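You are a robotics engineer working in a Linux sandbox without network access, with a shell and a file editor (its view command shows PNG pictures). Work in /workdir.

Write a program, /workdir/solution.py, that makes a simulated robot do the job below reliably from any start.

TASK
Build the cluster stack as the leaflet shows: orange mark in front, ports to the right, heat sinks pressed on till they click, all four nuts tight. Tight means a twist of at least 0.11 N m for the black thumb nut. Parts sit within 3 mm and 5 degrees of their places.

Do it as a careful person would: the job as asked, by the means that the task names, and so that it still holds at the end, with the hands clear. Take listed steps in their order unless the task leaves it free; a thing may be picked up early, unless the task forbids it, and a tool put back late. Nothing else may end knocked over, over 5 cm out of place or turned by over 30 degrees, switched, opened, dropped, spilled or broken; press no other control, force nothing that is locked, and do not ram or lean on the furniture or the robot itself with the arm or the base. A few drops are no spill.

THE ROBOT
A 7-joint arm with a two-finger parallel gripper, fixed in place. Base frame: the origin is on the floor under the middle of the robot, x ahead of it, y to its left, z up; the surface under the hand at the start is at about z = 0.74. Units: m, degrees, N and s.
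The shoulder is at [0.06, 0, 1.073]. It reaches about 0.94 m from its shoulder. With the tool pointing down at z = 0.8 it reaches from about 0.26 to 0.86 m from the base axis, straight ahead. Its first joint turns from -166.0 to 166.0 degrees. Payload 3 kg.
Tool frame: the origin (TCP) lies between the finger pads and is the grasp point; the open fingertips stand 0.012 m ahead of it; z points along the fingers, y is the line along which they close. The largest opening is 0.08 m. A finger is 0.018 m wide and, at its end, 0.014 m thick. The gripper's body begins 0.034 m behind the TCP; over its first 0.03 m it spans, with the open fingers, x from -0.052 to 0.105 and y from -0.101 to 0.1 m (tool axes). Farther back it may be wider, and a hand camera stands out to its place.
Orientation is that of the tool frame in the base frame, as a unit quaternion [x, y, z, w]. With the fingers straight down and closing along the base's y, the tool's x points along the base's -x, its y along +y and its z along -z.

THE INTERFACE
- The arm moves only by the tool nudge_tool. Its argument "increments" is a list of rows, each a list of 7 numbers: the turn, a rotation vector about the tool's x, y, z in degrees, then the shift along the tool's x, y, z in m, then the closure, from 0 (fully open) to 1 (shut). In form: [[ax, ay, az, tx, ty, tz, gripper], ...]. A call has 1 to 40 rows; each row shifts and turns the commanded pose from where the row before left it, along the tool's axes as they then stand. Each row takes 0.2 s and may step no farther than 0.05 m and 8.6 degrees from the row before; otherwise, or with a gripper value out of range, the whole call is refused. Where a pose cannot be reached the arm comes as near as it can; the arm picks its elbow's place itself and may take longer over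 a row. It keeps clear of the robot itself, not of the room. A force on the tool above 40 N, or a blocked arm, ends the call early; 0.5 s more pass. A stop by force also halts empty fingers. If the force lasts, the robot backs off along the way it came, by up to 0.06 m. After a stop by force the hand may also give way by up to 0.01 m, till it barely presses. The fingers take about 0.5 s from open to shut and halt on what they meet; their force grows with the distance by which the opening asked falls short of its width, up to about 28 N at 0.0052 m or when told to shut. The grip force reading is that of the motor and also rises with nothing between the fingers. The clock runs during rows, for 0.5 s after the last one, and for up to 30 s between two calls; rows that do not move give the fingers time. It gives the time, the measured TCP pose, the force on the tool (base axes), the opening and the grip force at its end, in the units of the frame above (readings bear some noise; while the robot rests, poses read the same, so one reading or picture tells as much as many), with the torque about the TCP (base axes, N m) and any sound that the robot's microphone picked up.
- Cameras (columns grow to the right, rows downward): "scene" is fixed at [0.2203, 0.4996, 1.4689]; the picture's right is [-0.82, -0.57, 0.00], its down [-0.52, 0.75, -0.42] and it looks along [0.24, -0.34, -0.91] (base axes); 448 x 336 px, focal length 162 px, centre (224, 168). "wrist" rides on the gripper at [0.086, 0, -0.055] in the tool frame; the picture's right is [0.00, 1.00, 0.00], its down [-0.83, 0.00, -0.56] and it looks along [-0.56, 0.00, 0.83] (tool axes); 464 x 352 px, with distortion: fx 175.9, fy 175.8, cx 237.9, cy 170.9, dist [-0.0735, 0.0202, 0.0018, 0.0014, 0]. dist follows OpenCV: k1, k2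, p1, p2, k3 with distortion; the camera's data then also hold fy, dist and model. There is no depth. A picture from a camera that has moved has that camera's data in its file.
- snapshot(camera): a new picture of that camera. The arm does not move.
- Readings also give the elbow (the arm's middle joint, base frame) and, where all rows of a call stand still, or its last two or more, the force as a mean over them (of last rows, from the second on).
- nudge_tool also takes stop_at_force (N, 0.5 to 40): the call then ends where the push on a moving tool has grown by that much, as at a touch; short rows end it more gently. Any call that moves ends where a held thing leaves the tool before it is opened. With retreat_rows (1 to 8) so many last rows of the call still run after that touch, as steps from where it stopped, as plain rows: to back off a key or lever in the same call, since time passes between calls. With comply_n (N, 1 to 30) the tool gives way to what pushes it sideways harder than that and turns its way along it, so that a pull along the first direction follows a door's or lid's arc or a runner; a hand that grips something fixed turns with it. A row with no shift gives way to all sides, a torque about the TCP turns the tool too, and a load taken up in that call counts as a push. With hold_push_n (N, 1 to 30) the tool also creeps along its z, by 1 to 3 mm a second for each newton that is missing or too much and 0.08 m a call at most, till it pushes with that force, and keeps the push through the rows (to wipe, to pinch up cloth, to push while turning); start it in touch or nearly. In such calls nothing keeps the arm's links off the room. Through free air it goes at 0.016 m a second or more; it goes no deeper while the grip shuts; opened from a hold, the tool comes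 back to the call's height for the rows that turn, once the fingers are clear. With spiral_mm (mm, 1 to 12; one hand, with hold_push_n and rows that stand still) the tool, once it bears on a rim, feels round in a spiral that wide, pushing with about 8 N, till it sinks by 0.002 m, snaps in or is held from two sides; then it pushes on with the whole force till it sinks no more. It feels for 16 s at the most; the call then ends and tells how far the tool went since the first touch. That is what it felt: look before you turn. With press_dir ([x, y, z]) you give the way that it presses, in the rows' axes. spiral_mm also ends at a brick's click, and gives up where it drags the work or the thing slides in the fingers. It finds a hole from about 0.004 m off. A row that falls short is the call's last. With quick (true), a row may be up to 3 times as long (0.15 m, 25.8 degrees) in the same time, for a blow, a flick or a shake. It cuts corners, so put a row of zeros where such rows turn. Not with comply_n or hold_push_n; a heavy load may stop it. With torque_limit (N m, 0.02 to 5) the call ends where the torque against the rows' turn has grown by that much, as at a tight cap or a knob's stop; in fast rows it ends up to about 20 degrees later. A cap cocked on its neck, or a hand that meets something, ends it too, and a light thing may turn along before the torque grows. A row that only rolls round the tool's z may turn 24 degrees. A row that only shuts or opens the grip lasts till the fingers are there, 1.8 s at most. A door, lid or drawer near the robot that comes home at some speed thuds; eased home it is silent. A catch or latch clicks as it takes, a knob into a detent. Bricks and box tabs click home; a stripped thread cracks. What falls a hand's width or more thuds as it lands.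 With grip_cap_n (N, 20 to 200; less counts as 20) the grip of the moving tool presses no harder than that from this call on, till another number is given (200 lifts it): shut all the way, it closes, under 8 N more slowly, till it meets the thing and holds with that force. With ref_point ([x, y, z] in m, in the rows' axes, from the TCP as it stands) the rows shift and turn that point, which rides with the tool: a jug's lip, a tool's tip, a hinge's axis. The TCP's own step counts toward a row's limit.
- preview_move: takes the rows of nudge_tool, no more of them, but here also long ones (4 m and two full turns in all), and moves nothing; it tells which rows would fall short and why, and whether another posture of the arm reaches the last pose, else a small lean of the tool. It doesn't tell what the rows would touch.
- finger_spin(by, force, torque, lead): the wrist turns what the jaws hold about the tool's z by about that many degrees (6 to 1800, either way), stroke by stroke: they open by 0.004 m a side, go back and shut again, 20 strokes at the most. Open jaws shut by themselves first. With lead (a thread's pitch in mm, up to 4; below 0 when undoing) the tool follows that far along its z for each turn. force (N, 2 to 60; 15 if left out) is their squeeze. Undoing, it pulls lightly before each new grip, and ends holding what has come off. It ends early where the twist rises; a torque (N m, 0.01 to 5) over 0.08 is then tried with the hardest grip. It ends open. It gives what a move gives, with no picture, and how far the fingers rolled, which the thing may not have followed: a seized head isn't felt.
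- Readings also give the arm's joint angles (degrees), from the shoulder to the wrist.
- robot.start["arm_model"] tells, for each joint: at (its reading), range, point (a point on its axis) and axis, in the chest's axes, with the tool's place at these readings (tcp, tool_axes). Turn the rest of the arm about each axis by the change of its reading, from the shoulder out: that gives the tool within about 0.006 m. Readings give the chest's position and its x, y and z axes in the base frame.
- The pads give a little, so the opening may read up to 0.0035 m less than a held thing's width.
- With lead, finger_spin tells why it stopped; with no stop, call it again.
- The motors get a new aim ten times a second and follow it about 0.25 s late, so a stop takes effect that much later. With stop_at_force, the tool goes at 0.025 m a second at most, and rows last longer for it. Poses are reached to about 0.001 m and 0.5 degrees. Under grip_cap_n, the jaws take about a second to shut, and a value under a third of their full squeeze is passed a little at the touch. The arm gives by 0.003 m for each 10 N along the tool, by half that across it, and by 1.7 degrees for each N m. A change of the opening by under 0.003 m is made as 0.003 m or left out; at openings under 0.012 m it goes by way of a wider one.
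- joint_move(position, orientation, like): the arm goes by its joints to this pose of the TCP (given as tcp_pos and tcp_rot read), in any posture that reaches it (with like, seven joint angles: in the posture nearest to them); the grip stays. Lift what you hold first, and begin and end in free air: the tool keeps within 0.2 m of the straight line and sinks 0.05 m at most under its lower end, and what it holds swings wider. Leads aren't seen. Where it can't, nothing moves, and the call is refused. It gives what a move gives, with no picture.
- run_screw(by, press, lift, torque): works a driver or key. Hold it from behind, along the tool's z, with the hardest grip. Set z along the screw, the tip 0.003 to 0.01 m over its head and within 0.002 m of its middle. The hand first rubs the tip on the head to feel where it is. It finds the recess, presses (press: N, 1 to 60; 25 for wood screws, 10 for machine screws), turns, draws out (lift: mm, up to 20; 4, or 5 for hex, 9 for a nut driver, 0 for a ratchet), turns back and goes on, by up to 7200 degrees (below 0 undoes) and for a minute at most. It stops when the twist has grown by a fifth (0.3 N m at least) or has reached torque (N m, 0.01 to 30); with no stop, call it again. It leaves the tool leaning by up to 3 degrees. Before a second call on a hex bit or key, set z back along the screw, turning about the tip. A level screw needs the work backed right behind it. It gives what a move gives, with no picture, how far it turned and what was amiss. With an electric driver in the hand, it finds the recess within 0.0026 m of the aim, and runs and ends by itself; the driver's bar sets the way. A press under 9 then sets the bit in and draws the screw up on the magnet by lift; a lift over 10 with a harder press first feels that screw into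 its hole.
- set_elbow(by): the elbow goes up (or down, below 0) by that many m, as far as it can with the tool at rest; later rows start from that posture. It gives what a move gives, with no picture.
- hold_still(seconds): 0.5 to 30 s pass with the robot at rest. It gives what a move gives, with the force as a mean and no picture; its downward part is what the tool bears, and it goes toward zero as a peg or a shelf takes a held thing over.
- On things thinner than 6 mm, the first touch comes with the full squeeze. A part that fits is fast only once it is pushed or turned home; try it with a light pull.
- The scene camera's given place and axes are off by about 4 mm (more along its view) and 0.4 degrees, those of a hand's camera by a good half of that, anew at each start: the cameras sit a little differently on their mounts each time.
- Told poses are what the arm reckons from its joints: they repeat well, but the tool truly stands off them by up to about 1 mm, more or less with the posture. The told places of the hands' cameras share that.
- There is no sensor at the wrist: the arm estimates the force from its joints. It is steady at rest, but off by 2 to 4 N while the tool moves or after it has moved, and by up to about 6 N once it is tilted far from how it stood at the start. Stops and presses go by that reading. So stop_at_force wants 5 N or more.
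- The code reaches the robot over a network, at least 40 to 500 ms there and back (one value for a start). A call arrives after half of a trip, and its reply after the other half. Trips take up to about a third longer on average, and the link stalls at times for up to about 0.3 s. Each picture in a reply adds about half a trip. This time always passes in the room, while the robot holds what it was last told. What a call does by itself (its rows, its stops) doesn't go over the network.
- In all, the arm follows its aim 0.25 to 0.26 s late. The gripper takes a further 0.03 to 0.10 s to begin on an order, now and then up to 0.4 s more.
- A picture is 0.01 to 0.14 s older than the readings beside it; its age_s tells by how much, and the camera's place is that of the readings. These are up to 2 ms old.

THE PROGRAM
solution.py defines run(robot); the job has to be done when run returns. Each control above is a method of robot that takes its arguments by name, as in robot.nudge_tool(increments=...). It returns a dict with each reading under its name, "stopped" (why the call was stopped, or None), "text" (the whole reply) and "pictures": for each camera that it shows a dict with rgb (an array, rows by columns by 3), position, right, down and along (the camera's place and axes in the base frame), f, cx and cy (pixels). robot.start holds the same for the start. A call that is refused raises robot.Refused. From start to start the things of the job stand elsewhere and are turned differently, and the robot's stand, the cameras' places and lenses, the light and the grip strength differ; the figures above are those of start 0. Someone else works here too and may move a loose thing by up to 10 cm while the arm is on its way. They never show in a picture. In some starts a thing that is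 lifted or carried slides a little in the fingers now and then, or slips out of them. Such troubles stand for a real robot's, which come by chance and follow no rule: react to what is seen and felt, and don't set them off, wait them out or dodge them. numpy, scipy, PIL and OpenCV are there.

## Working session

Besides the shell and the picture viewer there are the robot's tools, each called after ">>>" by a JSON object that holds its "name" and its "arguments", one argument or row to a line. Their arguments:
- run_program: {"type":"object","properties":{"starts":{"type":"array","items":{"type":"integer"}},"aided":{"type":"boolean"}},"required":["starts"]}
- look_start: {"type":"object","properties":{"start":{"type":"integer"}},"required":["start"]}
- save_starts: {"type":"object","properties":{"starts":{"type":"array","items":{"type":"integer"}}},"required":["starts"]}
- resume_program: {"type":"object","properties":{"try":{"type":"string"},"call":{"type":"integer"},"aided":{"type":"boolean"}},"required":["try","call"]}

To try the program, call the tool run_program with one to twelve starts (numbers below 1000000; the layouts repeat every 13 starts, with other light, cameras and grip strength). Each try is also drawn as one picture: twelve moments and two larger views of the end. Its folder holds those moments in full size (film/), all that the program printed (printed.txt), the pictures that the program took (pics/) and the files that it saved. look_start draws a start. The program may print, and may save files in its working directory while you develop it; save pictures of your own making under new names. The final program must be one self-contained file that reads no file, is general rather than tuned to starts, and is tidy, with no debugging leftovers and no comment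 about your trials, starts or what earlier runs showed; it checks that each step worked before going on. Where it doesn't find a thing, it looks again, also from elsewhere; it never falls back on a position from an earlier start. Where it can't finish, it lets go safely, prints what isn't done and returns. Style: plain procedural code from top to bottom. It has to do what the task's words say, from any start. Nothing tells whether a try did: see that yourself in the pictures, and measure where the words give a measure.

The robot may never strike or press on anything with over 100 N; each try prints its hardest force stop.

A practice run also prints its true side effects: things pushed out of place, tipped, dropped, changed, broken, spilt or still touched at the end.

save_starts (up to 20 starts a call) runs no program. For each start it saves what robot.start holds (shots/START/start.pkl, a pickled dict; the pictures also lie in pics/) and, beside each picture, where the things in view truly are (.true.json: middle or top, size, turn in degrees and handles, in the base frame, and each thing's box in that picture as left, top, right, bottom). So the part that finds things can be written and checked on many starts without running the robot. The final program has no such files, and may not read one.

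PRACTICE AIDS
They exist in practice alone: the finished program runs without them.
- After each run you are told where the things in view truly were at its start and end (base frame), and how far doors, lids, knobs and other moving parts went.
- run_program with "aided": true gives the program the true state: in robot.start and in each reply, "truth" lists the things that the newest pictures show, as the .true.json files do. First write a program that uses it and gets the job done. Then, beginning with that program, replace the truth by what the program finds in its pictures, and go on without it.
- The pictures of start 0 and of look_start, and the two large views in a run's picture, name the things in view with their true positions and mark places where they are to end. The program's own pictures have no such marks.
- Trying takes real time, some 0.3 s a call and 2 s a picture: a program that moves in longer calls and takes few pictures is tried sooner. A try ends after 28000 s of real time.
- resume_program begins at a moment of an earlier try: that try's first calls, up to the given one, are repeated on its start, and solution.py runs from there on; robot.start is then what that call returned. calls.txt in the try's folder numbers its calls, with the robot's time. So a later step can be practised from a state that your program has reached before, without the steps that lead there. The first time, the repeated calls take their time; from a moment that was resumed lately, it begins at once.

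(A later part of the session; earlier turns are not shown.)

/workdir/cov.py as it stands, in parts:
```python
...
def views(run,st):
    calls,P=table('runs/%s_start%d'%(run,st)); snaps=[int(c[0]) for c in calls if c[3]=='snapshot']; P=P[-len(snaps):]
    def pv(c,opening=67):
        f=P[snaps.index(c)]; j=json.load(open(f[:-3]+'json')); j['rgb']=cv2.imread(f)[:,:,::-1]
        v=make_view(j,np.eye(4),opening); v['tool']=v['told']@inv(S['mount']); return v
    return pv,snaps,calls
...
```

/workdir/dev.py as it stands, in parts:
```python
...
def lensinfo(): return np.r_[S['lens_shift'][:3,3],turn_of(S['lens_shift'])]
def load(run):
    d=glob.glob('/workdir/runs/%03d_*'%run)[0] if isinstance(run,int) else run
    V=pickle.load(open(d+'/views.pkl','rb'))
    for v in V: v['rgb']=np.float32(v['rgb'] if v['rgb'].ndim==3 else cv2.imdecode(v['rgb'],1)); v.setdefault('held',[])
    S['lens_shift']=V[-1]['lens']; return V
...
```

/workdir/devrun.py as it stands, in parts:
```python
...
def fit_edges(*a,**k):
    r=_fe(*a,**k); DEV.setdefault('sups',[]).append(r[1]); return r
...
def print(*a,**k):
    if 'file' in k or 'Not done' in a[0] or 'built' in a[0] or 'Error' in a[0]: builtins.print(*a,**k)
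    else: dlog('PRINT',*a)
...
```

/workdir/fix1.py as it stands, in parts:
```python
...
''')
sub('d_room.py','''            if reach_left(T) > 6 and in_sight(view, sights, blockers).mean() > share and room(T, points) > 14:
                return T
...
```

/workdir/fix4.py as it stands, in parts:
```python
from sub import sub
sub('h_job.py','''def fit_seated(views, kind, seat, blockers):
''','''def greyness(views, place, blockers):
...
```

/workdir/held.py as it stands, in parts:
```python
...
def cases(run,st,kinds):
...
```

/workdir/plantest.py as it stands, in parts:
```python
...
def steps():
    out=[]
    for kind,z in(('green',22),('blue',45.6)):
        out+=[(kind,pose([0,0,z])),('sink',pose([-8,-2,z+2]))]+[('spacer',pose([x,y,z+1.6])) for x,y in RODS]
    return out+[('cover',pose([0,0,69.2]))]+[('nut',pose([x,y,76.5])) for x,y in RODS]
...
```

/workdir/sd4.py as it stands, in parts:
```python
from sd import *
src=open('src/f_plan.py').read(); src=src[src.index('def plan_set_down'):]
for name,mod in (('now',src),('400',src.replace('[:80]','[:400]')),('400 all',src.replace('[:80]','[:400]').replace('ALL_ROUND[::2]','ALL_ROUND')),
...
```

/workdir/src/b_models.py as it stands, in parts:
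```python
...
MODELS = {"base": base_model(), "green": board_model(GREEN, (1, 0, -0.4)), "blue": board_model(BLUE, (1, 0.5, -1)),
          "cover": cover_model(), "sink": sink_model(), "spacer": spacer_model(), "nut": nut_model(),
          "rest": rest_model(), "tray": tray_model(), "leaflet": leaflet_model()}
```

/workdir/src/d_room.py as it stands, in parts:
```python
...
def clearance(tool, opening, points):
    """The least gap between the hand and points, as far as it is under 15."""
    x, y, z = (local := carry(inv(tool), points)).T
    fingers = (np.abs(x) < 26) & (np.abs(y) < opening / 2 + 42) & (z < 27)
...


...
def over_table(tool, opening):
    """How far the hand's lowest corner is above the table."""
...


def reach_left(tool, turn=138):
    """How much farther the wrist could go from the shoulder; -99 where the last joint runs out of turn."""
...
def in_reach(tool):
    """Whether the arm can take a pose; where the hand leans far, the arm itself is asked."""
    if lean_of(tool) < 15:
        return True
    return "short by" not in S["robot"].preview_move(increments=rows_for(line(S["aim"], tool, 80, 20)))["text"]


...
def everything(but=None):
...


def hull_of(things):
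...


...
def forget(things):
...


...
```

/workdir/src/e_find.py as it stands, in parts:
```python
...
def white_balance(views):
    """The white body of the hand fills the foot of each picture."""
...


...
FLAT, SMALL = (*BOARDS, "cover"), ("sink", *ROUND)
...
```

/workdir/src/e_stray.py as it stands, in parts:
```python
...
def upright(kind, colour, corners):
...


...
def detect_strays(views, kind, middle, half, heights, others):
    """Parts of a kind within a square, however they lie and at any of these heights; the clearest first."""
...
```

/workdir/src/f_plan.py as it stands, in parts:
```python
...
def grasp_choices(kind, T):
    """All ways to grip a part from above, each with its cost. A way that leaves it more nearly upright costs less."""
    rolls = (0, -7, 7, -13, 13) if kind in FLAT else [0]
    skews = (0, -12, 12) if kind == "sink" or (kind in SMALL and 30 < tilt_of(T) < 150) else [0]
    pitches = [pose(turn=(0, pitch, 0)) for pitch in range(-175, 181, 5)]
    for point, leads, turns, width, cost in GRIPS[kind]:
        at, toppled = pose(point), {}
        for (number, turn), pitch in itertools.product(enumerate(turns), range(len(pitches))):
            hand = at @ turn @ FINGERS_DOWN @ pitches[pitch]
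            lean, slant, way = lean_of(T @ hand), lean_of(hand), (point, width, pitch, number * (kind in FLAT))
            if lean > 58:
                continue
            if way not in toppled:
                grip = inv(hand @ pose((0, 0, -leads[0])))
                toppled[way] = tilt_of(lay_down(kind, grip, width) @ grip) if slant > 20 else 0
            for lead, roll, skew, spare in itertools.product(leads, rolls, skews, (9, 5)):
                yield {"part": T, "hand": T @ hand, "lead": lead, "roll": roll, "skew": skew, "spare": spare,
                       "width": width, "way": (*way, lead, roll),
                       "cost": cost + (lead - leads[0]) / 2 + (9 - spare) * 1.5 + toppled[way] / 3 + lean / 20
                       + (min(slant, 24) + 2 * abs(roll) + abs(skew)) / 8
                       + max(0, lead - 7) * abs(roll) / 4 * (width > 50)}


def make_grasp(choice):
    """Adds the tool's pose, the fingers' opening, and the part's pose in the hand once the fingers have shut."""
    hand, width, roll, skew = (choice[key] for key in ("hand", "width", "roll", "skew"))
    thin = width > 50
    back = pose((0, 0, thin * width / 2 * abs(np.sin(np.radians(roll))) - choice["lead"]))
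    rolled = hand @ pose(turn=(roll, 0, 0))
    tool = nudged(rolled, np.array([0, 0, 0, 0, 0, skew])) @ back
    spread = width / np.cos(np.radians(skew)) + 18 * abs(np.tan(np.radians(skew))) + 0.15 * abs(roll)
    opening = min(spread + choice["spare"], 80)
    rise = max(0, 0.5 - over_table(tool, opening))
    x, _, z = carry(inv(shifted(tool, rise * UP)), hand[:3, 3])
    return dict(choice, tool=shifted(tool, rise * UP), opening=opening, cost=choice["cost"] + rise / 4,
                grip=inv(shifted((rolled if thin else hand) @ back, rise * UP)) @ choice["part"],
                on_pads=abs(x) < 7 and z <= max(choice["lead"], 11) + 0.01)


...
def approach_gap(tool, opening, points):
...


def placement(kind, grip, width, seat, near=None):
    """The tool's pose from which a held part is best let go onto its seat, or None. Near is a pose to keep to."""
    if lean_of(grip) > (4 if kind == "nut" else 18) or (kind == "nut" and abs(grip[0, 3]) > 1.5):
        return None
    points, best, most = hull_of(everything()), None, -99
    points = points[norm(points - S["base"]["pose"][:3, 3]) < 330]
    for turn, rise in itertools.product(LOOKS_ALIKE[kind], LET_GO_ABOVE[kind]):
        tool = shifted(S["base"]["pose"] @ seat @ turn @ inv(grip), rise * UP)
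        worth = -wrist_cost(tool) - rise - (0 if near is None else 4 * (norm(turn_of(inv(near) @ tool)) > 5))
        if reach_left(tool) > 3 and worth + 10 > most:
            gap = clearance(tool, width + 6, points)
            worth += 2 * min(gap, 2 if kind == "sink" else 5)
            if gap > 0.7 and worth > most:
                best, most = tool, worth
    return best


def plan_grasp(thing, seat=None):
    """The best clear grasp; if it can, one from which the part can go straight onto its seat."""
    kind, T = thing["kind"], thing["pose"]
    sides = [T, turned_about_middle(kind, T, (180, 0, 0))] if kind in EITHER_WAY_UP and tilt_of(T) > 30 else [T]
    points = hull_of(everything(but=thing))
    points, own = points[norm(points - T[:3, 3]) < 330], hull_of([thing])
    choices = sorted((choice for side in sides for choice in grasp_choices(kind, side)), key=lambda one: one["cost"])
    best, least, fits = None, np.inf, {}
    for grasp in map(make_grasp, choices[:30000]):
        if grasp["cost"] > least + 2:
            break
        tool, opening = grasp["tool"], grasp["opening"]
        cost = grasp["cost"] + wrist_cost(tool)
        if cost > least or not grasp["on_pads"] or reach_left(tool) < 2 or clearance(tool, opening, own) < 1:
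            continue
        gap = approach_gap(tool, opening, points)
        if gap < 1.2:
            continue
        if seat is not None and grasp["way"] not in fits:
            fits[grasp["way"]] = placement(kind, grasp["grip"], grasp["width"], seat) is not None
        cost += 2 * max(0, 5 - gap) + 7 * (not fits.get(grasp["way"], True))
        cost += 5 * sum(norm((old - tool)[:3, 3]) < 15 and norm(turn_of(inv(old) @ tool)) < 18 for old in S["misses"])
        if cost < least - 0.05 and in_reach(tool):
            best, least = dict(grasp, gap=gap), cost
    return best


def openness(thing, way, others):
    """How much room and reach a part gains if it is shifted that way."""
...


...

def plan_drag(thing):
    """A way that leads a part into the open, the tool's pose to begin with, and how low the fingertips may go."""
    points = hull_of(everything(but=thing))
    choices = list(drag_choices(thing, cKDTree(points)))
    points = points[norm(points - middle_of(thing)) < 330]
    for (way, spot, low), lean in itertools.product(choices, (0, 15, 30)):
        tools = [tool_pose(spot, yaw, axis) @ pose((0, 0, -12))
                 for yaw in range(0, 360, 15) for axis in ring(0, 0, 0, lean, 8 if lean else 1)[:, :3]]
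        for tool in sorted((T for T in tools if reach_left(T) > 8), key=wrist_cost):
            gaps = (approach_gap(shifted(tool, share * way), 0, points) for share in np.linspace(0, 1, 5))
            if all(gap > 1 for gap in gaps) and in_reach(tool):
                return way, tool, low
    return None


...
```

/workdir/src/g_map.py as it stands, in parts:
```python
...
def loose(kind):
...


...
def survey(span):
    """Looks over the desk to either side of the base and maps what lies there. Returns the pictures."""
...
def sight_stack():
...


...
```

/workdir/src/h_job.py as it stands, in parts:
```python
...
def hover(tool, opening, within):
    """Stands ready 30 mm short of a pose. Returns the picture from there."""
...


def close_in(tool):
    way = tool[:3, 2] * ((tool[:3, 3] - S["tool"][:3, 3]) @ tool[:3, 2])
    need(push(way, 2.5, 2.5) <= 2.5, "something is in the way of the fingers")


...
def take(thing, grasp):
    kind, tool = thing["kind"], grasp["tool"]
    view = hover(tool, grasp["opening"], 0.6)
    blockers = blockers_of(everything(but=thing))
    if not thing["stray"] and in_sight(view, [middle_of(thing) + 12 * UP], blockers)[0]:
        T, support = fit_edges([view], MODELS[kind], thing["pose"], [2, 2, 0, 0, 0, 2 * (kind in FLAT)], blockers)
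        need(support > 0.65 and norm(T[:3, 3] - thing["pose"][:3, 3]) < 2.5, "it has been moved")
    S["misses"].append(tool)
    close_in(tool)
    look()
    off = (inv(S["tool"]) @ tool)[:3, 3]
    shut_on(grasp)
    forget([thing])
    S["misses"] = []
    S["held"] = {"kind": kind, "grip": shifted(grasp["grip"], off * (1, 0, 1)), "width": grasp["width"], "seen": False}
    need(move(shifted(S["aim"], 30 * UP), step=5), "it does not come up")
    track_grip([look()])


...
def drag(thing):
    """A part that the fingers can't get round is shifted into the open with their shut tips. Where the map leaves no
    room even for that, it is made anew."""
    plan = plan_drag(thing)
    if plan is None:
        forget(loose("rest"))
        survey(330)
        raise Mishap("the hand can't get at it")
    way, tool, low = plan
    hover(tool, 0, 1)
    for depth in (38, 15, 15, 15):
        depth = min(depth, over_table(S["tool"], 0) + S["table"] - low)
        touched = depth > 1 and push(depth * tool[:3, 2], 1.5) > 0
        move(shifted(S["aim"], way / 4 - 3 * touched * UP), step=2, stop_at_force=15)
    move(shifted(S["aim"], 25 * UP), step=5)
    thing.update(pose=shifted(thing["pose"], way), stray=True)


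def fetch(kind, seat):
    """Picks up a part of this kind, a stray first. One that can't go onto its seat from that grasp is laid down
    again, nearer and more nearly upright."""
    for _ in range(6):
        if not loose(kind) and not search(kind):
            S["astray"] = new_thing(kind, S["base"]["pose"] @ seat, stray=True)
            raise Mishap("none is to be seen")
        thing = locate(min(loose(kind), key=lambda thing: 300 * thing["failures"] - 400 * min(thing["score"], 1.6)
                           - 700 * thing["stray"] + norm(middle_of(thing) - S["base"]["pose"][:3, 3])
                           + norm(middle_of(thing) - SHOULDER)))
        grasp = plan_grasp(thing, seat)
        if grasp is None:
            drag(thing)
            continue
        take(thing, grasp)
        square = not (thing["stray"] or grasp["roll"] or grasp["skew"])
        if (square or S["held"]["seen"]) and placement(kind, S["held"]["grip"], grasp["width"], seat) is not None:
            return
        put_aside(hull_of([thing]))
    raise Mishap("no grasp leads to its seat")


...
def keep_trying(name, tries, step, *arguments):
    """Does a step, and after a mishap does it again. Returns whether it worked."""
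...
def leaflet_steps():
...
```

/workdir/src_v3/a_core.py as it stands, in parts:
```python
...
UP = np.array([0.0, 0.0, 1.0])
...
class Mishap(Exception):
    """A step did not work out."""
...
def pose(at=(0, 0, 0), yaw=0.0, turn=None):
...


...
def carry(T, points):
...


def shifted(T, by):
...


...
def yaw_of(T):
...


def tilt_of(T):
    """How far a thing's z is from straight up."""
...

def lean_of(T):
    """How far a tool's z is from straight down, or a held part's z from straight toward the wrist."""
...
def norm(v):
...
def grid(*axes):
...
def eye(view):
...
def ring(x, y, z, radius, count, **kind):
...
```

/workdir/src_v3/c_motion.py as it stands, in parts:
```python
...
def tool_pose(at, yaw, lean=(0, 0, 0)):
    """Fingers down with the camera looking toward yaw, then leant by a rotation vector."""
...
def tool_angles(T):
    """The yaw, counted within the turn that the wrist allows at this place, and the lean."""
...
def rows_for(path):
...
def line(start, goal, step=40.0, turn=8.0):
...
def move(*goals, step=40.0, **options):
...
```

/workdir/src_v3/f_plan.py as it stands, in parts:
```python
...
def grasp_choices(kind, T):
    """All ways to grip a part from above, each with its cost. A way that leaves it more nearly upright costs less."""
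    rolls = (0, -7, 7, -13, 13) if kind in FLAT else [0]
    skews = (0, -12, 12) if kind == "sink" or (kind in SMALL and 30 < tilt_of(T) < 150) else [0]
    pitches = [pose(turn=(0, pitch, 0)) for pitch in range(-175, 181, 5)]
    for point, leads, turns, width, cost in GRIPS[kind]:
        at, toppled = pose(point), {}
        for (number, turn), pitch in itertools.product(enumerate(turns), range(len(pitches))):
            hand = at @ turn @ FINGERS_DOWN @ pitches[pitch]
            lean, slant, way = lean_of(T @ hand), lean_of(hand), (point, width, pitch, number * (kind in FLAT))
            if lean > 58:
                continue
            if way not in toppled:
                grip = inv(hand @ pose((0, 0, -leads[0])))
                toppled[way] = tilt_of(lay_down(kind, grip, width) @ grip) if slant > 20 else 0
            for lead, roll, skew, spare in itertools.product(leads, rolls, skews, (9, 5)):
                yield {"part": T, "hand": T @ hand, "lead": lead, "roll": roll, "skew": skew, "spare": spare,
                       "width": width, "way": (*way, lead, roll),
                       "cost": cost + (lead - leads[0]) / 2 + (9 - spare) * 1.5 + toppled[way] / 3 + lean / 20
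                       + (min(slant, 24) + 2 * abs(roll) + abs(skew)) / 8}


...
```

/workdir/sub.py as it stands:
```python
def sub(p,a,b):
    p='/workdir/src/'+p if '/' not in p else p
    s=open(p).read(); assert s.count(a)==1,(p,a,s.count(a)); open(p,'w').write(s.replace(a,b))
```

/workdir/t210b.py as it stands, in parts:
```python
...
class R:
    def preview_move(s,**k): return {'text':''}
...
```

View /workdir/v/a.png

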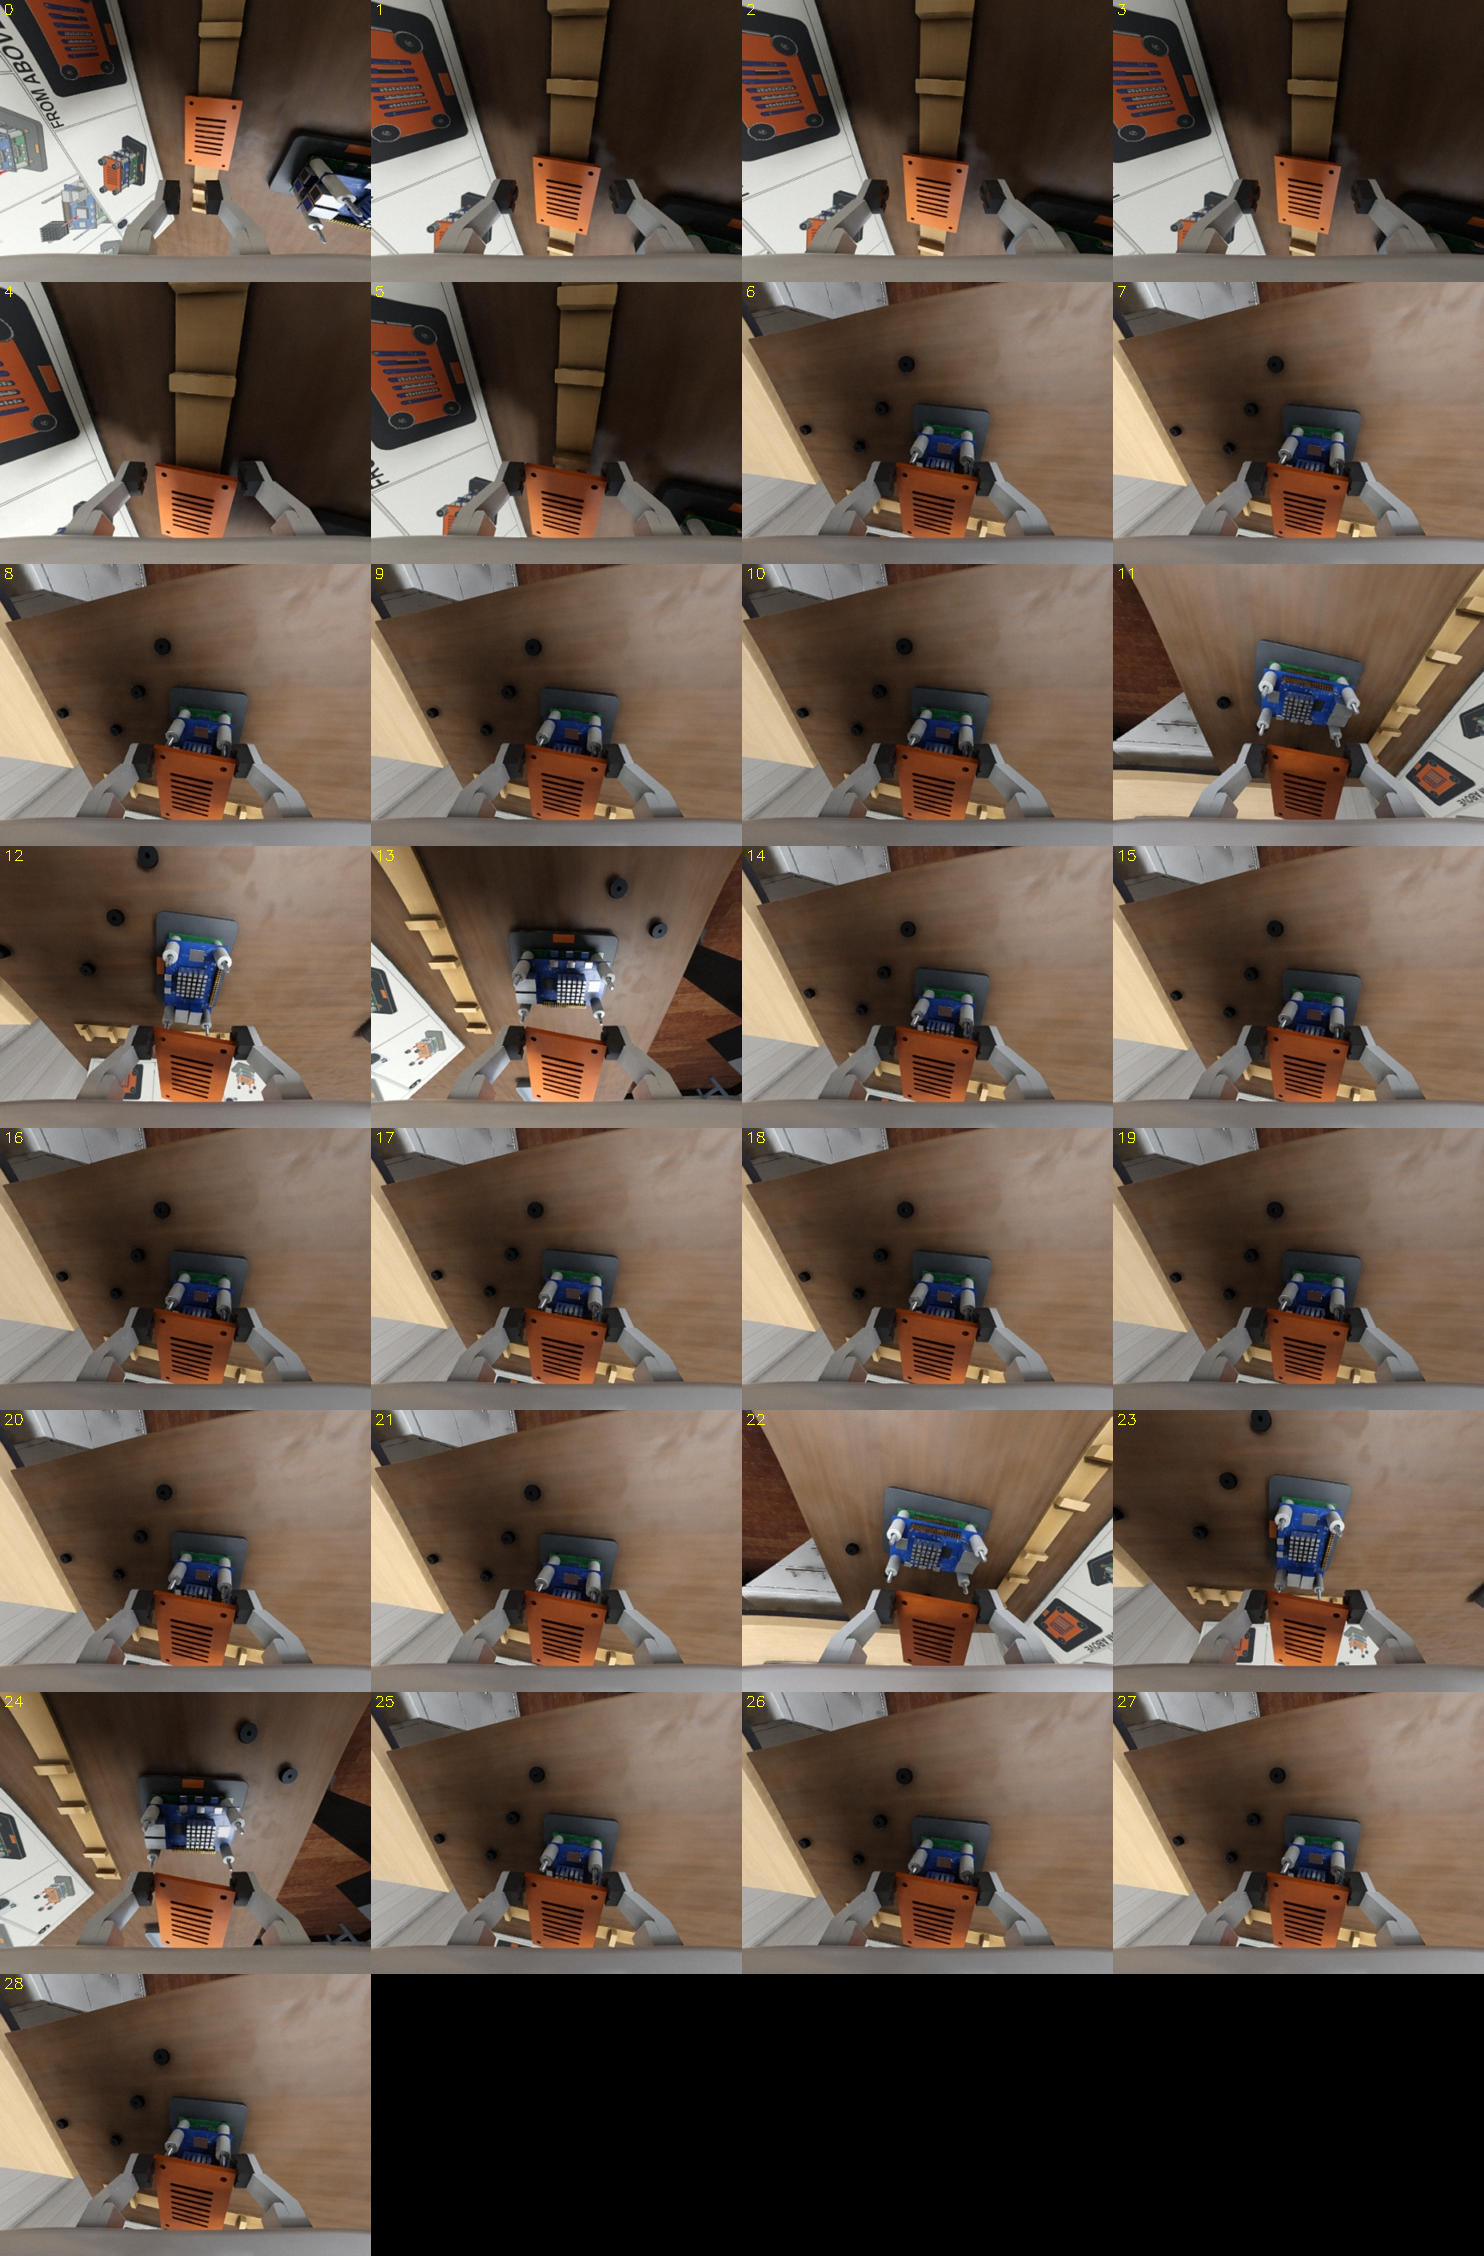

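```bash
cd /workdir && rm -rf src_v4 && cp -r src src_v4 && python3 - <<'EOF'
from sub import sub
sub('f_plan.py',"""            for lead, roll, skew, spare in itertools.product(leads, rolls, skews, (9, 5)):
""","""            for lead, roll, skew, spare in itertools.product(leads, rolls * (0.8 if width > 50 else 1), skews, (9, 5)):
""")
sub('f_plan.py',"""    rolls = (0, -7, 7, -13, 13) if kind in FLAT else [0]
""","""    rolls = np.array((0, -7, 7, -13, 13) if kind in FLAT else [0])
""")
sub('f_plan.py',"""                       + (min(slant, 24) + 2 * abs(roll) + abs(skew)) / 8
                       + max(0, lead - 7) * abs(roll) / 4 * (width > 50)}
""","""                       + (min(slant, 24) + 2 * abs(roll) + abs(skew)) / 8}
""")
sub('f_plan.py','''    """Adds the tool's pose, the fingers' opening, and the part's pose in the hand once the fingers have shut."""
''','''    """Adds the tool's pose, the fingers' opening, and the part's pose in the hand once the fingers have shut.
    A grasp is shallow if it has a plate's edge at the very fingertip, unless the table guides both."""
''')
sub('f_plan.py',"""    back = pose((0, 0, thin * width / 2 * abs(np.sin(np.radians(roll))) - choice["lead"]))
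""","""    slope = thin * width / 2 * abs(np.sin(np.radians(roll)))
    back = pose((0, 0, slope - choice["lead"]))
""")
sub('f_plan.py',"""                on_pads=abs(x) < 7 and z <= max(choice["lead"], 11) + 0.01)
""","""                on_pads=abs(x) < 7 and z + slope <= max(choice["lead"], 11) + 0.01,
                shallow=thin and z + slope > 8.5 and (roll != 0 or tilt_of(choice["part"]) > 4))
""")
sub('f_plan.py',"""def plan_grasp(thing, seat=None):
""","""def plan_grasp(thing, seat=None, shallow=False):
""")
sub('f_plan.py',"""        if cost > least or not grasp["on_pads"] or reach_left(tool) < 2 or clearance(tool, opening, own) < 1:
            continue
        gap = approach_gap(tool, opening, points)
        if gap < 1.2:
            continue
""","""        if cost > least or not grasp["on_pads"] or grasp["shallow"] > shallow or reach_left(tool) < 2:
            continue
        if clearance(tool, opening, own) < 1 or (gap := approach_gap(tool, opening, points)) < 1.2:
            continue
""")
sub('d_room.py','''    """Whether the arm can take a pose; where the hand leans far, the arm itself is asked."""
    if lean_of(tool) < 15:
        return True
    return "short by" not in S["robot"].preview_move(increments=rows_for(line(S["aim"], tool, 80, 20)))["text"]
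''','''    """Whether the arm can stand ready before a pose and then take it; where the hand leans far, the arm is asked."""
    if lean_of(tool) < 15:
        return True
    ready = tool @ pose((0, 0, -30))
    rows = rows_for([*line(S["aim"], ready, 80, 20), tool])
    return reach_left(ready) > 4 and "short by" not in S["robot"].preview_move(increments=rows)["text"]
''')
sub('h_job.py',"""    kind, tool = thing["kind"], grasp["tool"]
    view = hover(""","""    kind, tool = thing["kind"], grasp["tool"]
    S["misses"].append(tool)
    view = hover(""")
sub('h_job.py',"""    S["misses"].append(tool)
    close_in(tool)""","""    close_in(tool)""")
sub('h_job.py','''    """A part that the fingers can't get round is shifted into the open with their shut tips. Where the map leaves no
    room even for that, it is made anew."""
    plan = plan_drag(thing)
    if plan is None:
        forget(loose("rest"))
        survey(330)
        raise Mishap("the hand can't get at it")
    way, tool, low = plan
''','''    """Shifts a part into the open with the shut fingertips. Returns False if there is no room for that."""
    plan = plan_drag(thing)
    if plan is None:
        return False
    way, tool, low = plan
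''')
sub('h_job.py',"""    thing.update(pose=shifted(thing["pose"], way), stray=True)
""","""    thing.update(pose=shifted(thing["pose"], way), stray=True)
    return True
""")
sub('h_job.py',"""        if grasp is None:
            drag(thing)
            continue
""","""        if grasp is None and drag(thing):
            continue
        grasp = grasp or plan_grasp(thing, seat, shallow=True)
        if grasp is None:
            forget(loose("rest"))
            survey(330)
            raise Mishap("the hand can't get at it")
""")
sub('h_job.py','''    """Picks up a part of this kind, a stray first. One that can't go onto its seat from that grasp is laid down
    again, nearer and more nearly upright."""''','''    """Picks up a part of this kind, a stray first. One that the fingers can't get round is dragged into the open.
    One that can't go onto its seat from its grasp is laid down again, nearer and more nearly upright."""''')
EOF
cat > pl.py <<'EOF'
import sys,pickle,glob,time,numpy as np
def world(d):
    G={}; exec(''.join(open(f).read() for f in sorted(glob.glob('/workdir/%s/[a-y]_*.py'%d))),G); G['in_reach']=lambda T: G['lean_of'](T)<15 or G['reach_left'](T@G['pose']((0,0,-30)))>4; return G
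def show(G,g):
    if g is None: return 'None'
    h=g['hand']; z=G['carry'](G['inv'](g['tool']),h[:3,3])[2]+(g['width']>50)*29*abs(np.sin(np.radians(g['roll'])))
    return 'w%d x%.0f lean%.0f roll%.0f zfar%.1f gap%.1f reach%.0f c%.1f'%(g['width'],g['way'][0][0],G['lean_of'](g['tool']),g['roll'],z,g['gap'],G['reach_left'](g['tool']),g['cost'])
if __name__=='__main__':
  D=pickle.load(open('sd.pk','rb')); W=[world('src_v4'),world('src')]
  for st in map(int,sys.argv[1:]):
    for kind,n in (('green',0),('blue',6),('cover',0),('cover',12)):
        out=[]
        for G in W:
            S=G['S']; S.update(pickle.loads(D[st])); S['misses']=[]; steps=G['leaflet_steps'](); S['stack']=steps[:n]
            if n: G['forget'](G['loose']('green'))
            if n==12: G['forget'](G['loose']('blue')+G['loose']('sink')+G['loose']('spacer'))
            th=G['loose'](kind)[0]; t=time.time(); g=G['plan_grasp'](th,steps[n][1] if steps[n][0]==kind else None); o=show(G,g)
            if g is None: p=G['plan_drag'](th); o+=' drag '+('None' if p is None else '%s lean%.0f'%(p[0].round(),G['lean_of'](p[1])))
            out.append(o+' %.0fs'%(time.time()-t))
        print(st%13,kind,n,' ==> '.join(out),flush=True)
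EOF
nproc; for s in "104 106 107" "108 109 110" "111 112 113" "114 115 116"; do OMP_NUM_THREADS=1 python3 pl.py $s > "/tmp/pl_${s// /_}.txt" 2>&1 & done; wait; cat /tmp/pl_1*.txt
```

```text
2
0 green 0 w21 x38 lean0 roll0 zfar7.5 gap15.0 reach287 c0.0 0s ==> w21 x38 lean0 roll0 zfar7.5 gap15.0 reach287 c0.0 0s
0 blue 6 w21 x38 lean0 roll0 zfar7.5 gap5.7 reach20 c0.0 0s ==> w21 x38 lean0 roll0 zfar7.5 gap5.7 reach20 c0.0 0s
0 cover 0 w58 x0 lean0 roll0 zfar6.5 gap13.6 reach33 c0.0 1s ==> w58 x0 lean0 roll0 zfar6.5 gap13.6 reach33 c0.0 1s
0 cover 12 w58 x0 lean0 roll0 zfar6.5 gap13.6 reach33 c0.0 1s ==> w58 x0 lean0 roll0 zfar6.5 gap13.6 reach33 c0.0 1s
2 green 0 w21 x38 lean0 roll0 zfar7.5 gap15.0 reach157 c0.0 0s ==> w21 x38 lean0 roll0 zfar7.5 gap15.0 reach157 c0.0 0s
2 blue 6 w21 x38 lean0 roll0 zfar7.5 gap15.0 reach170 c0.0 0s ==> w21 x38 lean0 roll0 zfar7.5 gap15.0 reach170 c0.0 0s
2 cover 0 w58 x0 lean13 roll13 zfar11.8 gap5.6 reach39 c4.6 1s ==> w58 x28 lean10 roll10 zfar8.5 gap4.1 reach36 c6.6 1s
2 cover 12 w58 x0 lean13 roll13 zfar11.8 gap6.9 reach39 c4.6 1s ==> w58 x28 lean10 roll10 zfar8.5 gap4.1 reach36 c6.6 1s
3 green 0 w21 x38 lean33 roll0 zfar8.8 gap15.0 reach8 c3.9 1s ==> w21 x38 lean33 roll0 zfar8.8 gap15.0 reach8 c3.9 1s
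3 blue 6 w21 x38 lean1 roll0 zfar7.5 gap10.6 reach99 c0.0 0s ==> w21 x38 lean1 roll0 zfar7.5 gap10.6 reach99 c0.0 0s
3 cover 0 w58 x0 lean14 roll13 zfar11.7 gap15.0 reach5 c5.5 1s ==> w58 x42 lean10 roll10 zfar7.9 gap14.7 reach4 c8.2 1s
3 cover 12 w58 x0 lean14 roll13 zfar11.7 gap15.0 reach5 c5.5 1s ==> w58 x42 lean10 roll10 zfar7.9 gap14.7 reach4 c8.2 1s
4 green 0 w21 x38 lean0 roll0 zfar7.5 gap14.8 reach155 c0.0 0s ==> w21 x38 lean0 roll0 zfar7.5 gap14.8 reach155 c0.0 0s
4 blue 6 w58 x-35 lean22 roll13 zfar7.1 gap15.0 reach2 c12.7 2s ==> w58 x-35 lean25 roll10 zfar5.5 gap10.9 reach4 c16.2 3s
4 cover 0 None drag [-44.   0.   0.] lean15 6s ==> None drag [-44.   0.   0.] lean15 5s
4 cover 12 None drag [-44.   0.   0.] lean15 3s ==> None drag [-44.   0.   0.] lean15 3s
5 green 0 w21 x38 lean13 roll0 zfar7.5 gap15.0 reach32 c0.6 0s ==> w21 x38 lean13 roll0 zfar7.5 gap15.0 reach32 c0.6 0s
5 blue 6 w21 x38 lean10 roll0 zfar7.5 gap4.8 reach21 c1.7 0s ==> w21 x38 lean10 roll0 zfar7.5 gap4.8 reach21 c1.7 0s
5 cover 0 w58 x42 lean16 roll13 zfar12.1 gap6.8 reach4 c11.7 1s ==> w58 x-28 lean16 roll6 zfar6.5 gap2.3 reach3 c7.5 1s
5 cover 12 w58 x42 lean16 roll13 zfar12.1 gap5.2 reach4 c11.7 1s ==> None drag [-43. -11.   0.] lean15 3s
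6 green 0 w21 x38 lean12 roll0 zfar7.5 gap1.3 reach52 c0.6 1s ==> w21 x38 lean12 roll0 zfar7.5 gap1.3 reach52 c0.6 1s
6 blue 6 w21 x38 lean0 roll0 zfar7.5 gap6.3 reach140 c0.0 0s ==> w21 x38 lean0 roll0 zfar7.5 gap6.3 reach140 c0.0 0s
6 cover 0 w58 x0 lean0 roll0 zfar6.5 gap12.8 reach65 c0.0 0s ==> w58 x0 lean0 roll0 zfar6.5 gap12.8 reach65 c0.0 0s
6 cover 12 w58 x0 lean0 roll0 zfar6.5 gap12.8 reach65 c0.0 0s ==> w58 x0 lean0 roll0 zfar6.5 gap12.8 reach65 c0.0 0s
7 green 0 w21 x38 lean19 roll0 zfar7.5 gap15.0 reach46 c0.9 0s ==> w21 x38 lean19 roll0 zfar7.5 gap15.0 reach46 c0.9 0s
7 blue 6 w21 x38 lean5 roll0 zfar11.0 gap5.8 reach16 c6.0 1s ==> w21 x38 lean5 roll0 zfar11.0 gap5.8 reach16 c6.0 1s
7 cover 0 w58 x0 lean1 roll0 zfar6.5 gap12.2 reach60 c0.0 1s ==> w58 x0 lean1 roll0 zfar6.5 gap12.2 reach60 c0.0 1s
7 cover 12 w58 x0 lean1 roll0 zfar6.5 gap14.8 reach60 c0.0 1s ==> w58 x0 lean1 roll0 zfar6.5 gap14.8 reach60 c0.0 1s
8 green 0 w21 x38 lean1 roll0 zfar7.5 gap13.9 reach83 c0.0 0s ==> w21 x38 lean1 roll0 zfar7.5 gap13.9 reach83 c0.0 0s
8 blue 6 w21 x38 lean0 roll0 zfar7.5 gap15.0 reach131 c0.0 0s ==> w21 x38 lean0 roll0 zfar7.5 gap15.0 reach131 c0.0 0s
8 cover 0 w58 x0 lean1 roll0 zfar6.5 gap13.0 reach99 c0.0 0s ==> w58 x0 lean1 roll0 zfar6.5 gap13.0 reach99 c0.0 0s
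8 cover 12 w58 x0 lean1 roll0 zfar6.5 gap13.0 reach99 c0.0 0s ==> w58 x0 lean1 roll0 zfar6.5 gap13.0 reach99 c0.0 0s
9 green 0 w21 x38 lean7 roll0 zfar7.5 gap7.7 reach123 c0.3 0s ==> w21 x38 lean7 roll0 zfar7.5 gap7.7 reach123 c0.3 0s
9 blue 6 w21 x38 lean5 roll0 zfar7.5 gap5.0 reach17 c0.9 0s ==> w21 x38 lean5 roll0 zfar7.5 gap5.0 reach17 c0.9 0s
9 cover 0 w58 x0 lean10 roll0 zfar9.0 gap5.1 reach14 c3.0 1s ==> w58 x0 lean10 roll0 zfar9.0 gap5.1 reach14 c3.0 1s
9 cover 12 w58 x-28 lean0 roll0 zfar6.5 gap3.7 reach16 c3.5 1s ==> w58 x-28 lean0 roll0 zfar6.5 gap3.7 reach16 c3.5 1s
10 green 0 w30 x38 lean24 roll0 zfar9.0 gap8.1 reach13 c10.0 2s ==> w30 x38 lean24 roll0 zfar9.0 gap8.1 reach13 c10.0 2s
10 blue 6 w21 x38 lean18 roll0 zfar8.6 gap15.0 reach92 c1.2 0s ==> w21 x38 lean18 roll0 zfar8.6 gap15.0 reach92 c1.2 0s
10 cover 0 w58 x0 lean0 roll0 zfar6.5 gap5.0 reach55 c0.0 1s ==> w58 x0 lean0 roll0 zfar6.5 gap5.0 reach55 c0.0 0s
10 cover 12 w58 x0 lean0 roll0 zfar6.5 gap5.0 reach55 c0.0 0s ==> w58 x0 lean0 roll0 zfar6.5 gap5.0 reach55 c0.0 0s
11 green 0 w21 x38 lean16 roll0 zfar7.5 gap8.7 reach147 c0.8 0s ==> w21 x38 lean16 roll0 zfar7.5 gap8.7 reach147 c0.8 0s
11 blue 6 w21 x38 lean0 roll0 zfar7.5 gap15.0 reach196 c0.0 0s ==> w21 x38 lean0 roll0 zfar7.5 gap15.0 reach196 c0.0 0s
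11 cover 0 w58 x0 lean13 roll13 zfar12.0 gap9.1 reach16 c4.7 1s ==> w58 x0 lean11 roll10 zfar8.4 gap10.7 reach9 c9.1 1s
11 cover 12 w58 x0 lean13 roll13 zfar12.0 gap14.9 reach16 c4.7 1s ==> w58 x0 lean11 roll10 zfar8.4 gap13.1 reach9 c9.1 1s
12 green 0 w30 x38 lean7 roll0 zfar7.5 gap15.0 reach26 c6.4 1s ==> w30 x38 lean7 roll0 zfar7.5 gap15.0 reach26 c6.4 1s
12 blue 6 w21 x38 lean3 roll0 zfar7.5 gap1.5 reach17 c0.2 1s ==> w21 x38 lean3 roll0 zfar7.5 gap1.5 reach17 c0.2 1s
12 cover 0 w58 x0 lean15 roll0 zfar6.5 gap5.5 reach33 c2.6 0s ==> w58 x0 lean15 roll0 zfar6.5 gap5.5 reach33 c2.6 0s
12 cover 12 w58 x0 lean15 roll0 zfar6.5 gap5.5 reach33 c2.6 0s ==> w58 x0 lean15 roll0 zfar6.5 gap5.5 reach33 c2.6 0s
```

```bash
cd /workdir && python3 - <<'EOF'
from sub import sub
sub('f_plan.py','''    """The tool's pose from which a held part is best let go onto its seat, or None. Near is a pose to keep to."""
    if lean_of(grip) > (4 if kind == "nut" else 18) or (kind == "nut" and abs(grip[0, 3]) > 1.5):
        return None
''','''    """The tool's pose from which a held part is best let go onto its seat, or None. Near is a pose to keep to."""
    if lean_of(grip) > (4 if kind == "nut" else 18) or (kind == "nut" and abs(grip[0, 3]) > 1.5):
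        return None
    if kind == "cover" and grip[0, 3] < -35:  # Too little of it is in the picture to measure it.
        return None
''')
EOF
cat > c224.py <<'EOF'
from cov import *
import dev
pv,snaps,calls=views('035',224)
S.update(pickle.loads(pickle.load(open('sd.pk','rb'))[107])); S['misses']=[]; S['lens_shift']=np.eye(4)
dev.in_reach=lambda T: lean_of(T)<15 or reach_left(T@pose((0,0,-30)))>4
cal=[pv(c,80) for c in snaps if c<60]; white_balance(cal[:4]); at=S['base']['pose'][:3,3]+30*UP
cal=[v for v in cal if 150<norm(eye(v)[:3,3]-at)<230][:8]
T,s=fit_edges(cal,MODELS['base'],S['base']['pose'],[5,5,0,0,0,5],(),(10,8,6,4,3,2,2,1.5),True); S['base']['pose']=T
steps=leaflet_steps(); S['stack']=steps[:12]; forget([t for t in S['loose'] if t['kind'] in ('green','blue','cover','sink','spacer')])
V=[pv(c,20) for c in (611,613,615)]
th=detect_strays(V,'cover',np.array([937,-32,750.]),70,[6,14],everything())[0]; S['loose'].append(th)
pickle.dump(dict(S),open('s224.pk','wb'))
print(th['pose'],tilt_of(th['pose']),th['score'],[(t['kind'],t['pose'][:3,3].round(),round(yaw_of(t['pose']))) for t in S['loose']])
print(plan_grasp(th,steps[12][1]),plan_grasp(th,steps[12][1],True),plan_drag(th))
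pts=hull_of(everything(but=th)); tree=cKDTree(pts)
for way in ring(0,0,0,44,24)[:,:3]: print(way.round(),round(openness(th,way,tree)),end='; ')
EOF
time python3 c224.py; sed -n '/"rest"/,+3p' src/b_models.py | head -30; sed -n '/leaflet/,+3p' src/b_models.py | head -30
```

```text
[[ -0.24  -0.93   0.28 935.34]
 [  0.97  -0.23   0.07 -32.26]
 [ -0.     0.29   0.96 748.25]
 [  0.     0.     0.     1.  ]] 17.06408882421452 1.8208091686634664 [('leaflet', array([990.,  88., 740.]), -94), ('rest', array([896., -42., 740.]), 102), ('nut', array([ 653., -214.,  740.]), 0), ('nut', array([ 745., -229.,  740.]), 0), ('nut', array([636., -33., 740.]), 0), ('nut', array([ 704., -134.,  740.]), 0), ('cover', array([935., -32., 748.]), 104)]
None None None
[44.  0.  0.] -245; [43. 11.  0.] -235; [38. 22.  0.] -220; [31. 31.  0.] -209; [22. 38.  0.] -202; [11. 43.  0.] -173; [ 0. 44.  0.] -151; [-11.  43.   0.] -132; [-22.  38.   0.] -111; [-31.  31.   0.] -94; [-38.  22.   0.] -85; [-43.  11.   0.] -64; [-44.   0.   0.] -63; [-43. -11.   0.] -79; [-38. -22.   0.] -82; [-31. -31.   0.] -88; [-22. -38.   0.] -116; [-11. -43.   0.] -139; [ -0. -44.   0.] -162; [ 11. -43.   0.] -184; [ 22. -38.   0.] -206; [ 31. -31.   0.] -223; [ 38. -22.   0.] -229; [ 43. -11.   0.] -236;           "rest": rest_model(), "tray": tray_model(), "leaflet": leaflet_model()}
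def leaflet_model():
    """It stands on its x axis and leans back toward its y."""
    lean = pose(turn=(55, 0, 0))
    along = np.linspace(-200, 200, 31)
          "rest": rest_model(), "tray": tray_model(), "leaflet": leaflet_model()}
real	0m7.920s
user	0m7.352s
sys	0m0.146s
```

```bash
cd /workdir && python3 - <<'EOF'
from sub import sub
sub('f_plan.py','''def plan_drag(thing):
''','''def fingertips_at(spot, yaw, lean, on_top):
    """The tool's pose with the middle of the shut fingertips at a spot, or with their lowest edge on top of it."""
    tips = carry(tool_pose((0, 0, 0), yaw, lean), grid((-9, 9), (-14, 14), [12]))
    tips = tips[tips[:, 2] < tips[:, 2].min() + 2] if on_top else tips
    return tool_pose(spot - tips.mean(0), yaw, lean)


def plan_drag(thing):
''')
sub('f_plan.py',"""        tools = [tool_pose(spot, yaw, axis) @ pose((0, 0, -12))
""","""        tools = [fingertips_at(spot, yaw, axis, low < spot[2])
""")
EOF
cat > c224b.py <<'EOF'
from dev import *
import dev
dev.in_reach=lambda T: lean_of(T)<15 or reach_left(T@pose((0,0,-30)))>4
S.update(pickle.load(open('s224.pk','rb'))); th=loose('cover')[0]
t=time.time(); p=plan_drag(th); print(time.time()-t)
if p: 
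    way,tool,low=p; print(way,tool,lean_of(tool),reach_left(tool),over_table(tool,0),tool_angles(tool))
EOF
python3 c224b.py; OMP_NUM_THREADS=1 python3 pl.py 107 108 109 | grep cover
```

```text
0.17990589141845703
[-44.   0.   0.] [[ -0.84  -0.22   0.5  922.97]
 [ -0.26   0.97  -0.   -43.31]
 [ -0.48  -0.13  -0.87 776.  ]
 [  0.     0.     0.     1.  ]] 30.0 13.718231219833456 12.873530719927885 (np.float64(14.999999999999986), array([ -0., -30.,   0.]))
3 cover 0 w58 x0 lean14 roll13 zfar11.7 gap15.0 reach5 c5.5 0s ==> w58 x42 lean10 roll10 zfar7.9 gap14.7 reach4 c8.2 1s
3 cover 12 w58 x0 lean14 roll13 zfar11.7 gap15.0 reach5 c5.5 0s ==> w58 x42 lean10 roll10 zfar7.9 gap14.7 reach4 c8.2 1s
4 cover 0 None drag [-44.   0.   0.] lean15 3s ==> None drag [-44.   0.   0.] lean30 2s
4 cover 12 None drag [-44.   0.   0.] lean15 3s ==> None drag [-44.   0.   0.] lean30 3s
5 cover 0 w58 x42 lean16 roll13 zfar12.1 gap6.8 reach4 c11.7 1s ==> w58 x-28 lean16 roll6 zfar6.5 gap2.3 reach3 c7.5 1s
5 cover 12 w58 x42 lean16 roll13 zfar12.1 gap5.2 reach4 c11.7 1s ==> None drag [-43. -11.   0.] lean15 3s
```

```bash
cd /workdir && python3 - <<'EOF'
from sub import sub
sub('f_plan.py',"itertools.product(choices, (0, 15, 30)):","itertools.product(choices, (0, 15, 22, 30)):")
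EOF
sed -n 60,90p devrun.py | cut -c1-260; awk '$1>=540 && $1<=556 {printf "%s:%s ", $1,substr($4,1,5)}' runs/035_start225/calls.txt
cat > mkres.py <<'EOF'
# python3 mkres.py run:start:call:nsteps:upto ... -> body_res.py
from cov import *
import base64,zlib
D=pickle.load(open('sd.pk','rb')); cases={}
for arg in sys.argv[1:]:
    run,st,call,n,upto=arg.split(':'); st,call,n,upto=map(int,(st,call,n,upto))
    pv,snaps,calls=views(run,st)
    S.update(pickle.loads(D[104+st%13])); S['lens_shift']=np.eye(4); S['held']=None
    cal=[pv(c,80) for c in snaps if c<60]; white_balance(cal[:4]); at=S['base']['pose'][:3,3]+30*UP
    cal=[v for v in cal if 150<norm(eye(v)[:3,3]-at)<230][:8]
    T,s=fit_edges(cal,MODELS['base'],S['base']['pose'],[5,5,0,0,0,5],(),(10,8,6,4,3,2,2,1.5),True); S['base']['pose']=T
    forget([t for t in S['loose'] if t['kind'] not in ('leaflet','tray')])
    key=tuple(pv(call)['tool'][:3,3]); print(arg,len(cal),s,lensinfo(),key)
    cases[key]=(n,upto,{k:S[k] for k in('lens_shift','table','desk','base','loose','gain')})
open('body_res.py','w').write('''
import base64
CASES=pickle.loads(base64.b64decode(%r))
def build():
    n,upto,state=CASES[min(CASES,key=lambda k:norm(np.array(k)-S['tool'][:3,3]))]
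    S.update(state); steps=leaflet_steps(); S['stack']=steps[:n]; S['closure']=1-S['opening']/80
    move(shifted(S['aim'],max(0,930-S['aim'][2,3])*UP)); sight_stack(); survey(330)
    for kind,seat in steps[n:upto]:
        if not keep_trying(kind,14,install,kind,seat): return [kind]
    return []
'''%base64.b64encode(pickle.dumps(cases)))
EOF
python3 mkres.py 035:224:615:12:13 035:224:560:12:13 035:230:641:11:13 035:226:486:12:13
```

```text
def track_grip(v):
    g0=S['held']['grip']; DEV['sups']=[]; _tg(v); g=S['held']['grip']; h=MODELS[S['held']['kind']]['hull']; r=norm(carry(g,h)-carry(g0,h)).max(),max(DEV['sups']+[0])
    if r[0]>.7 or r[1]<.6 or DEV['tag'][-1:]==['take']: dlog('grip v%d moved %.2f sup %.2f %s lean %.1f'%(v[-1]['n'],*r,g[:3,3],lean_of(g)))
_fe=fit_edges
def fit_edges(*a,**k):
    r=_fe(*a,**k); DEV.setdefault('sups',[]).append(r[1]); return r
spy('line_up',None,lambda r,*a:'v%d'%len(LOG)); spy('find_astray',lambda:show(S['astray']),lambda r:show(S['loose'][-1])); spy('search',show,mapline)
spy('detect_strays',None,lambda r,V,k,*a:'v%d-%d '%(V[0]['n'],V[-1]['n'])+' ; '.join(map(show,r[:3])))
_fs=fit_seated
def fit_seated(V,k,*a):
    DEV['sups']=[]; r=_fs(V,k,*a); dlog('fit_seated -> v%d %s %s %.2f'%(V[-1]['n'],k,sT(r),max(DEV['sups'][:3]))); return r
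spy('lower_onto'); spy('press',None,lambda r,m:'%s'%r); spy('press_on_top',lambda *a:''); spy('spin',None,R); spy('tighten',show); spy('turn_to_front',lambda:'')
spy('drag',show); spy('plan_drag',None,lambda r,t:r and '%s %s lean %.0f'%(r[0],r[1][:3,3],lean_of(r[1]))); spy('recover',lambda:''); spy('feel_grip',lambda:''); spy('make_room')
_run=run
import builtins
def print(*a,**k):
    if 'file' in k or 'Not done' in a[0] or 'built' in a[0] or 'Error' in a[0]: builtins.print(*a,**k)
    else: dlog('PRINT',*a)
def run(robot):
    try: _run(Spy(robot))
    except Exception: DEV['log'].write(traceback.format_exc()); print(traceback.format_exc()[-600:])
    finally:
        DEV['views'].close(); dlog('end real %.0f cpu %.0f mem %d'%(time.time()-DEV['t0'],time.process_time(),resource.getrusage(0).ru_maxrss/1e3))
540:nudge 541:snaps 542:nudge 543:snaps 544:nudge 545:nudge 546:nudge 547:nudge 548:snaps 549:nudge 550:snaps 551:nudge 552:snaps 553:nudge 554:snaps 555:nudge 556:snaps 035:224:615:12:13 8 0.9039022611232678 [-1.29  0.24  1.37 -0.03  0.15 -0.07] (np.float64(937.0842129519781), np.float64(-32.29196835507915), np.float64(840.1164300221207))
035:224:560:12:13 8 0.9039022611232678 [-1.29  0.24  1.37 -0.03  0.15 -0.07] (np.float64(727.3669416614742), np.float64(13.640810854759707), np.float64(854.653230965982))
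035:230:641:11:13 8 0.9240605941373206 [ 1.7  -0.73  1.4   0.12  0.15 -0.27] (np.float64(436.79623683941406), np.float64(510.42515258031824), np.float64(861.7003237317351))
035:226:486:12:13 7 0.9349162603349588 [-1.8  -2.1   0.69  0.18  0.1  -0.15] (np.float64(667.0730582334837), np.float64(280.32805401862595), np.float64(856.7619700977609))
```

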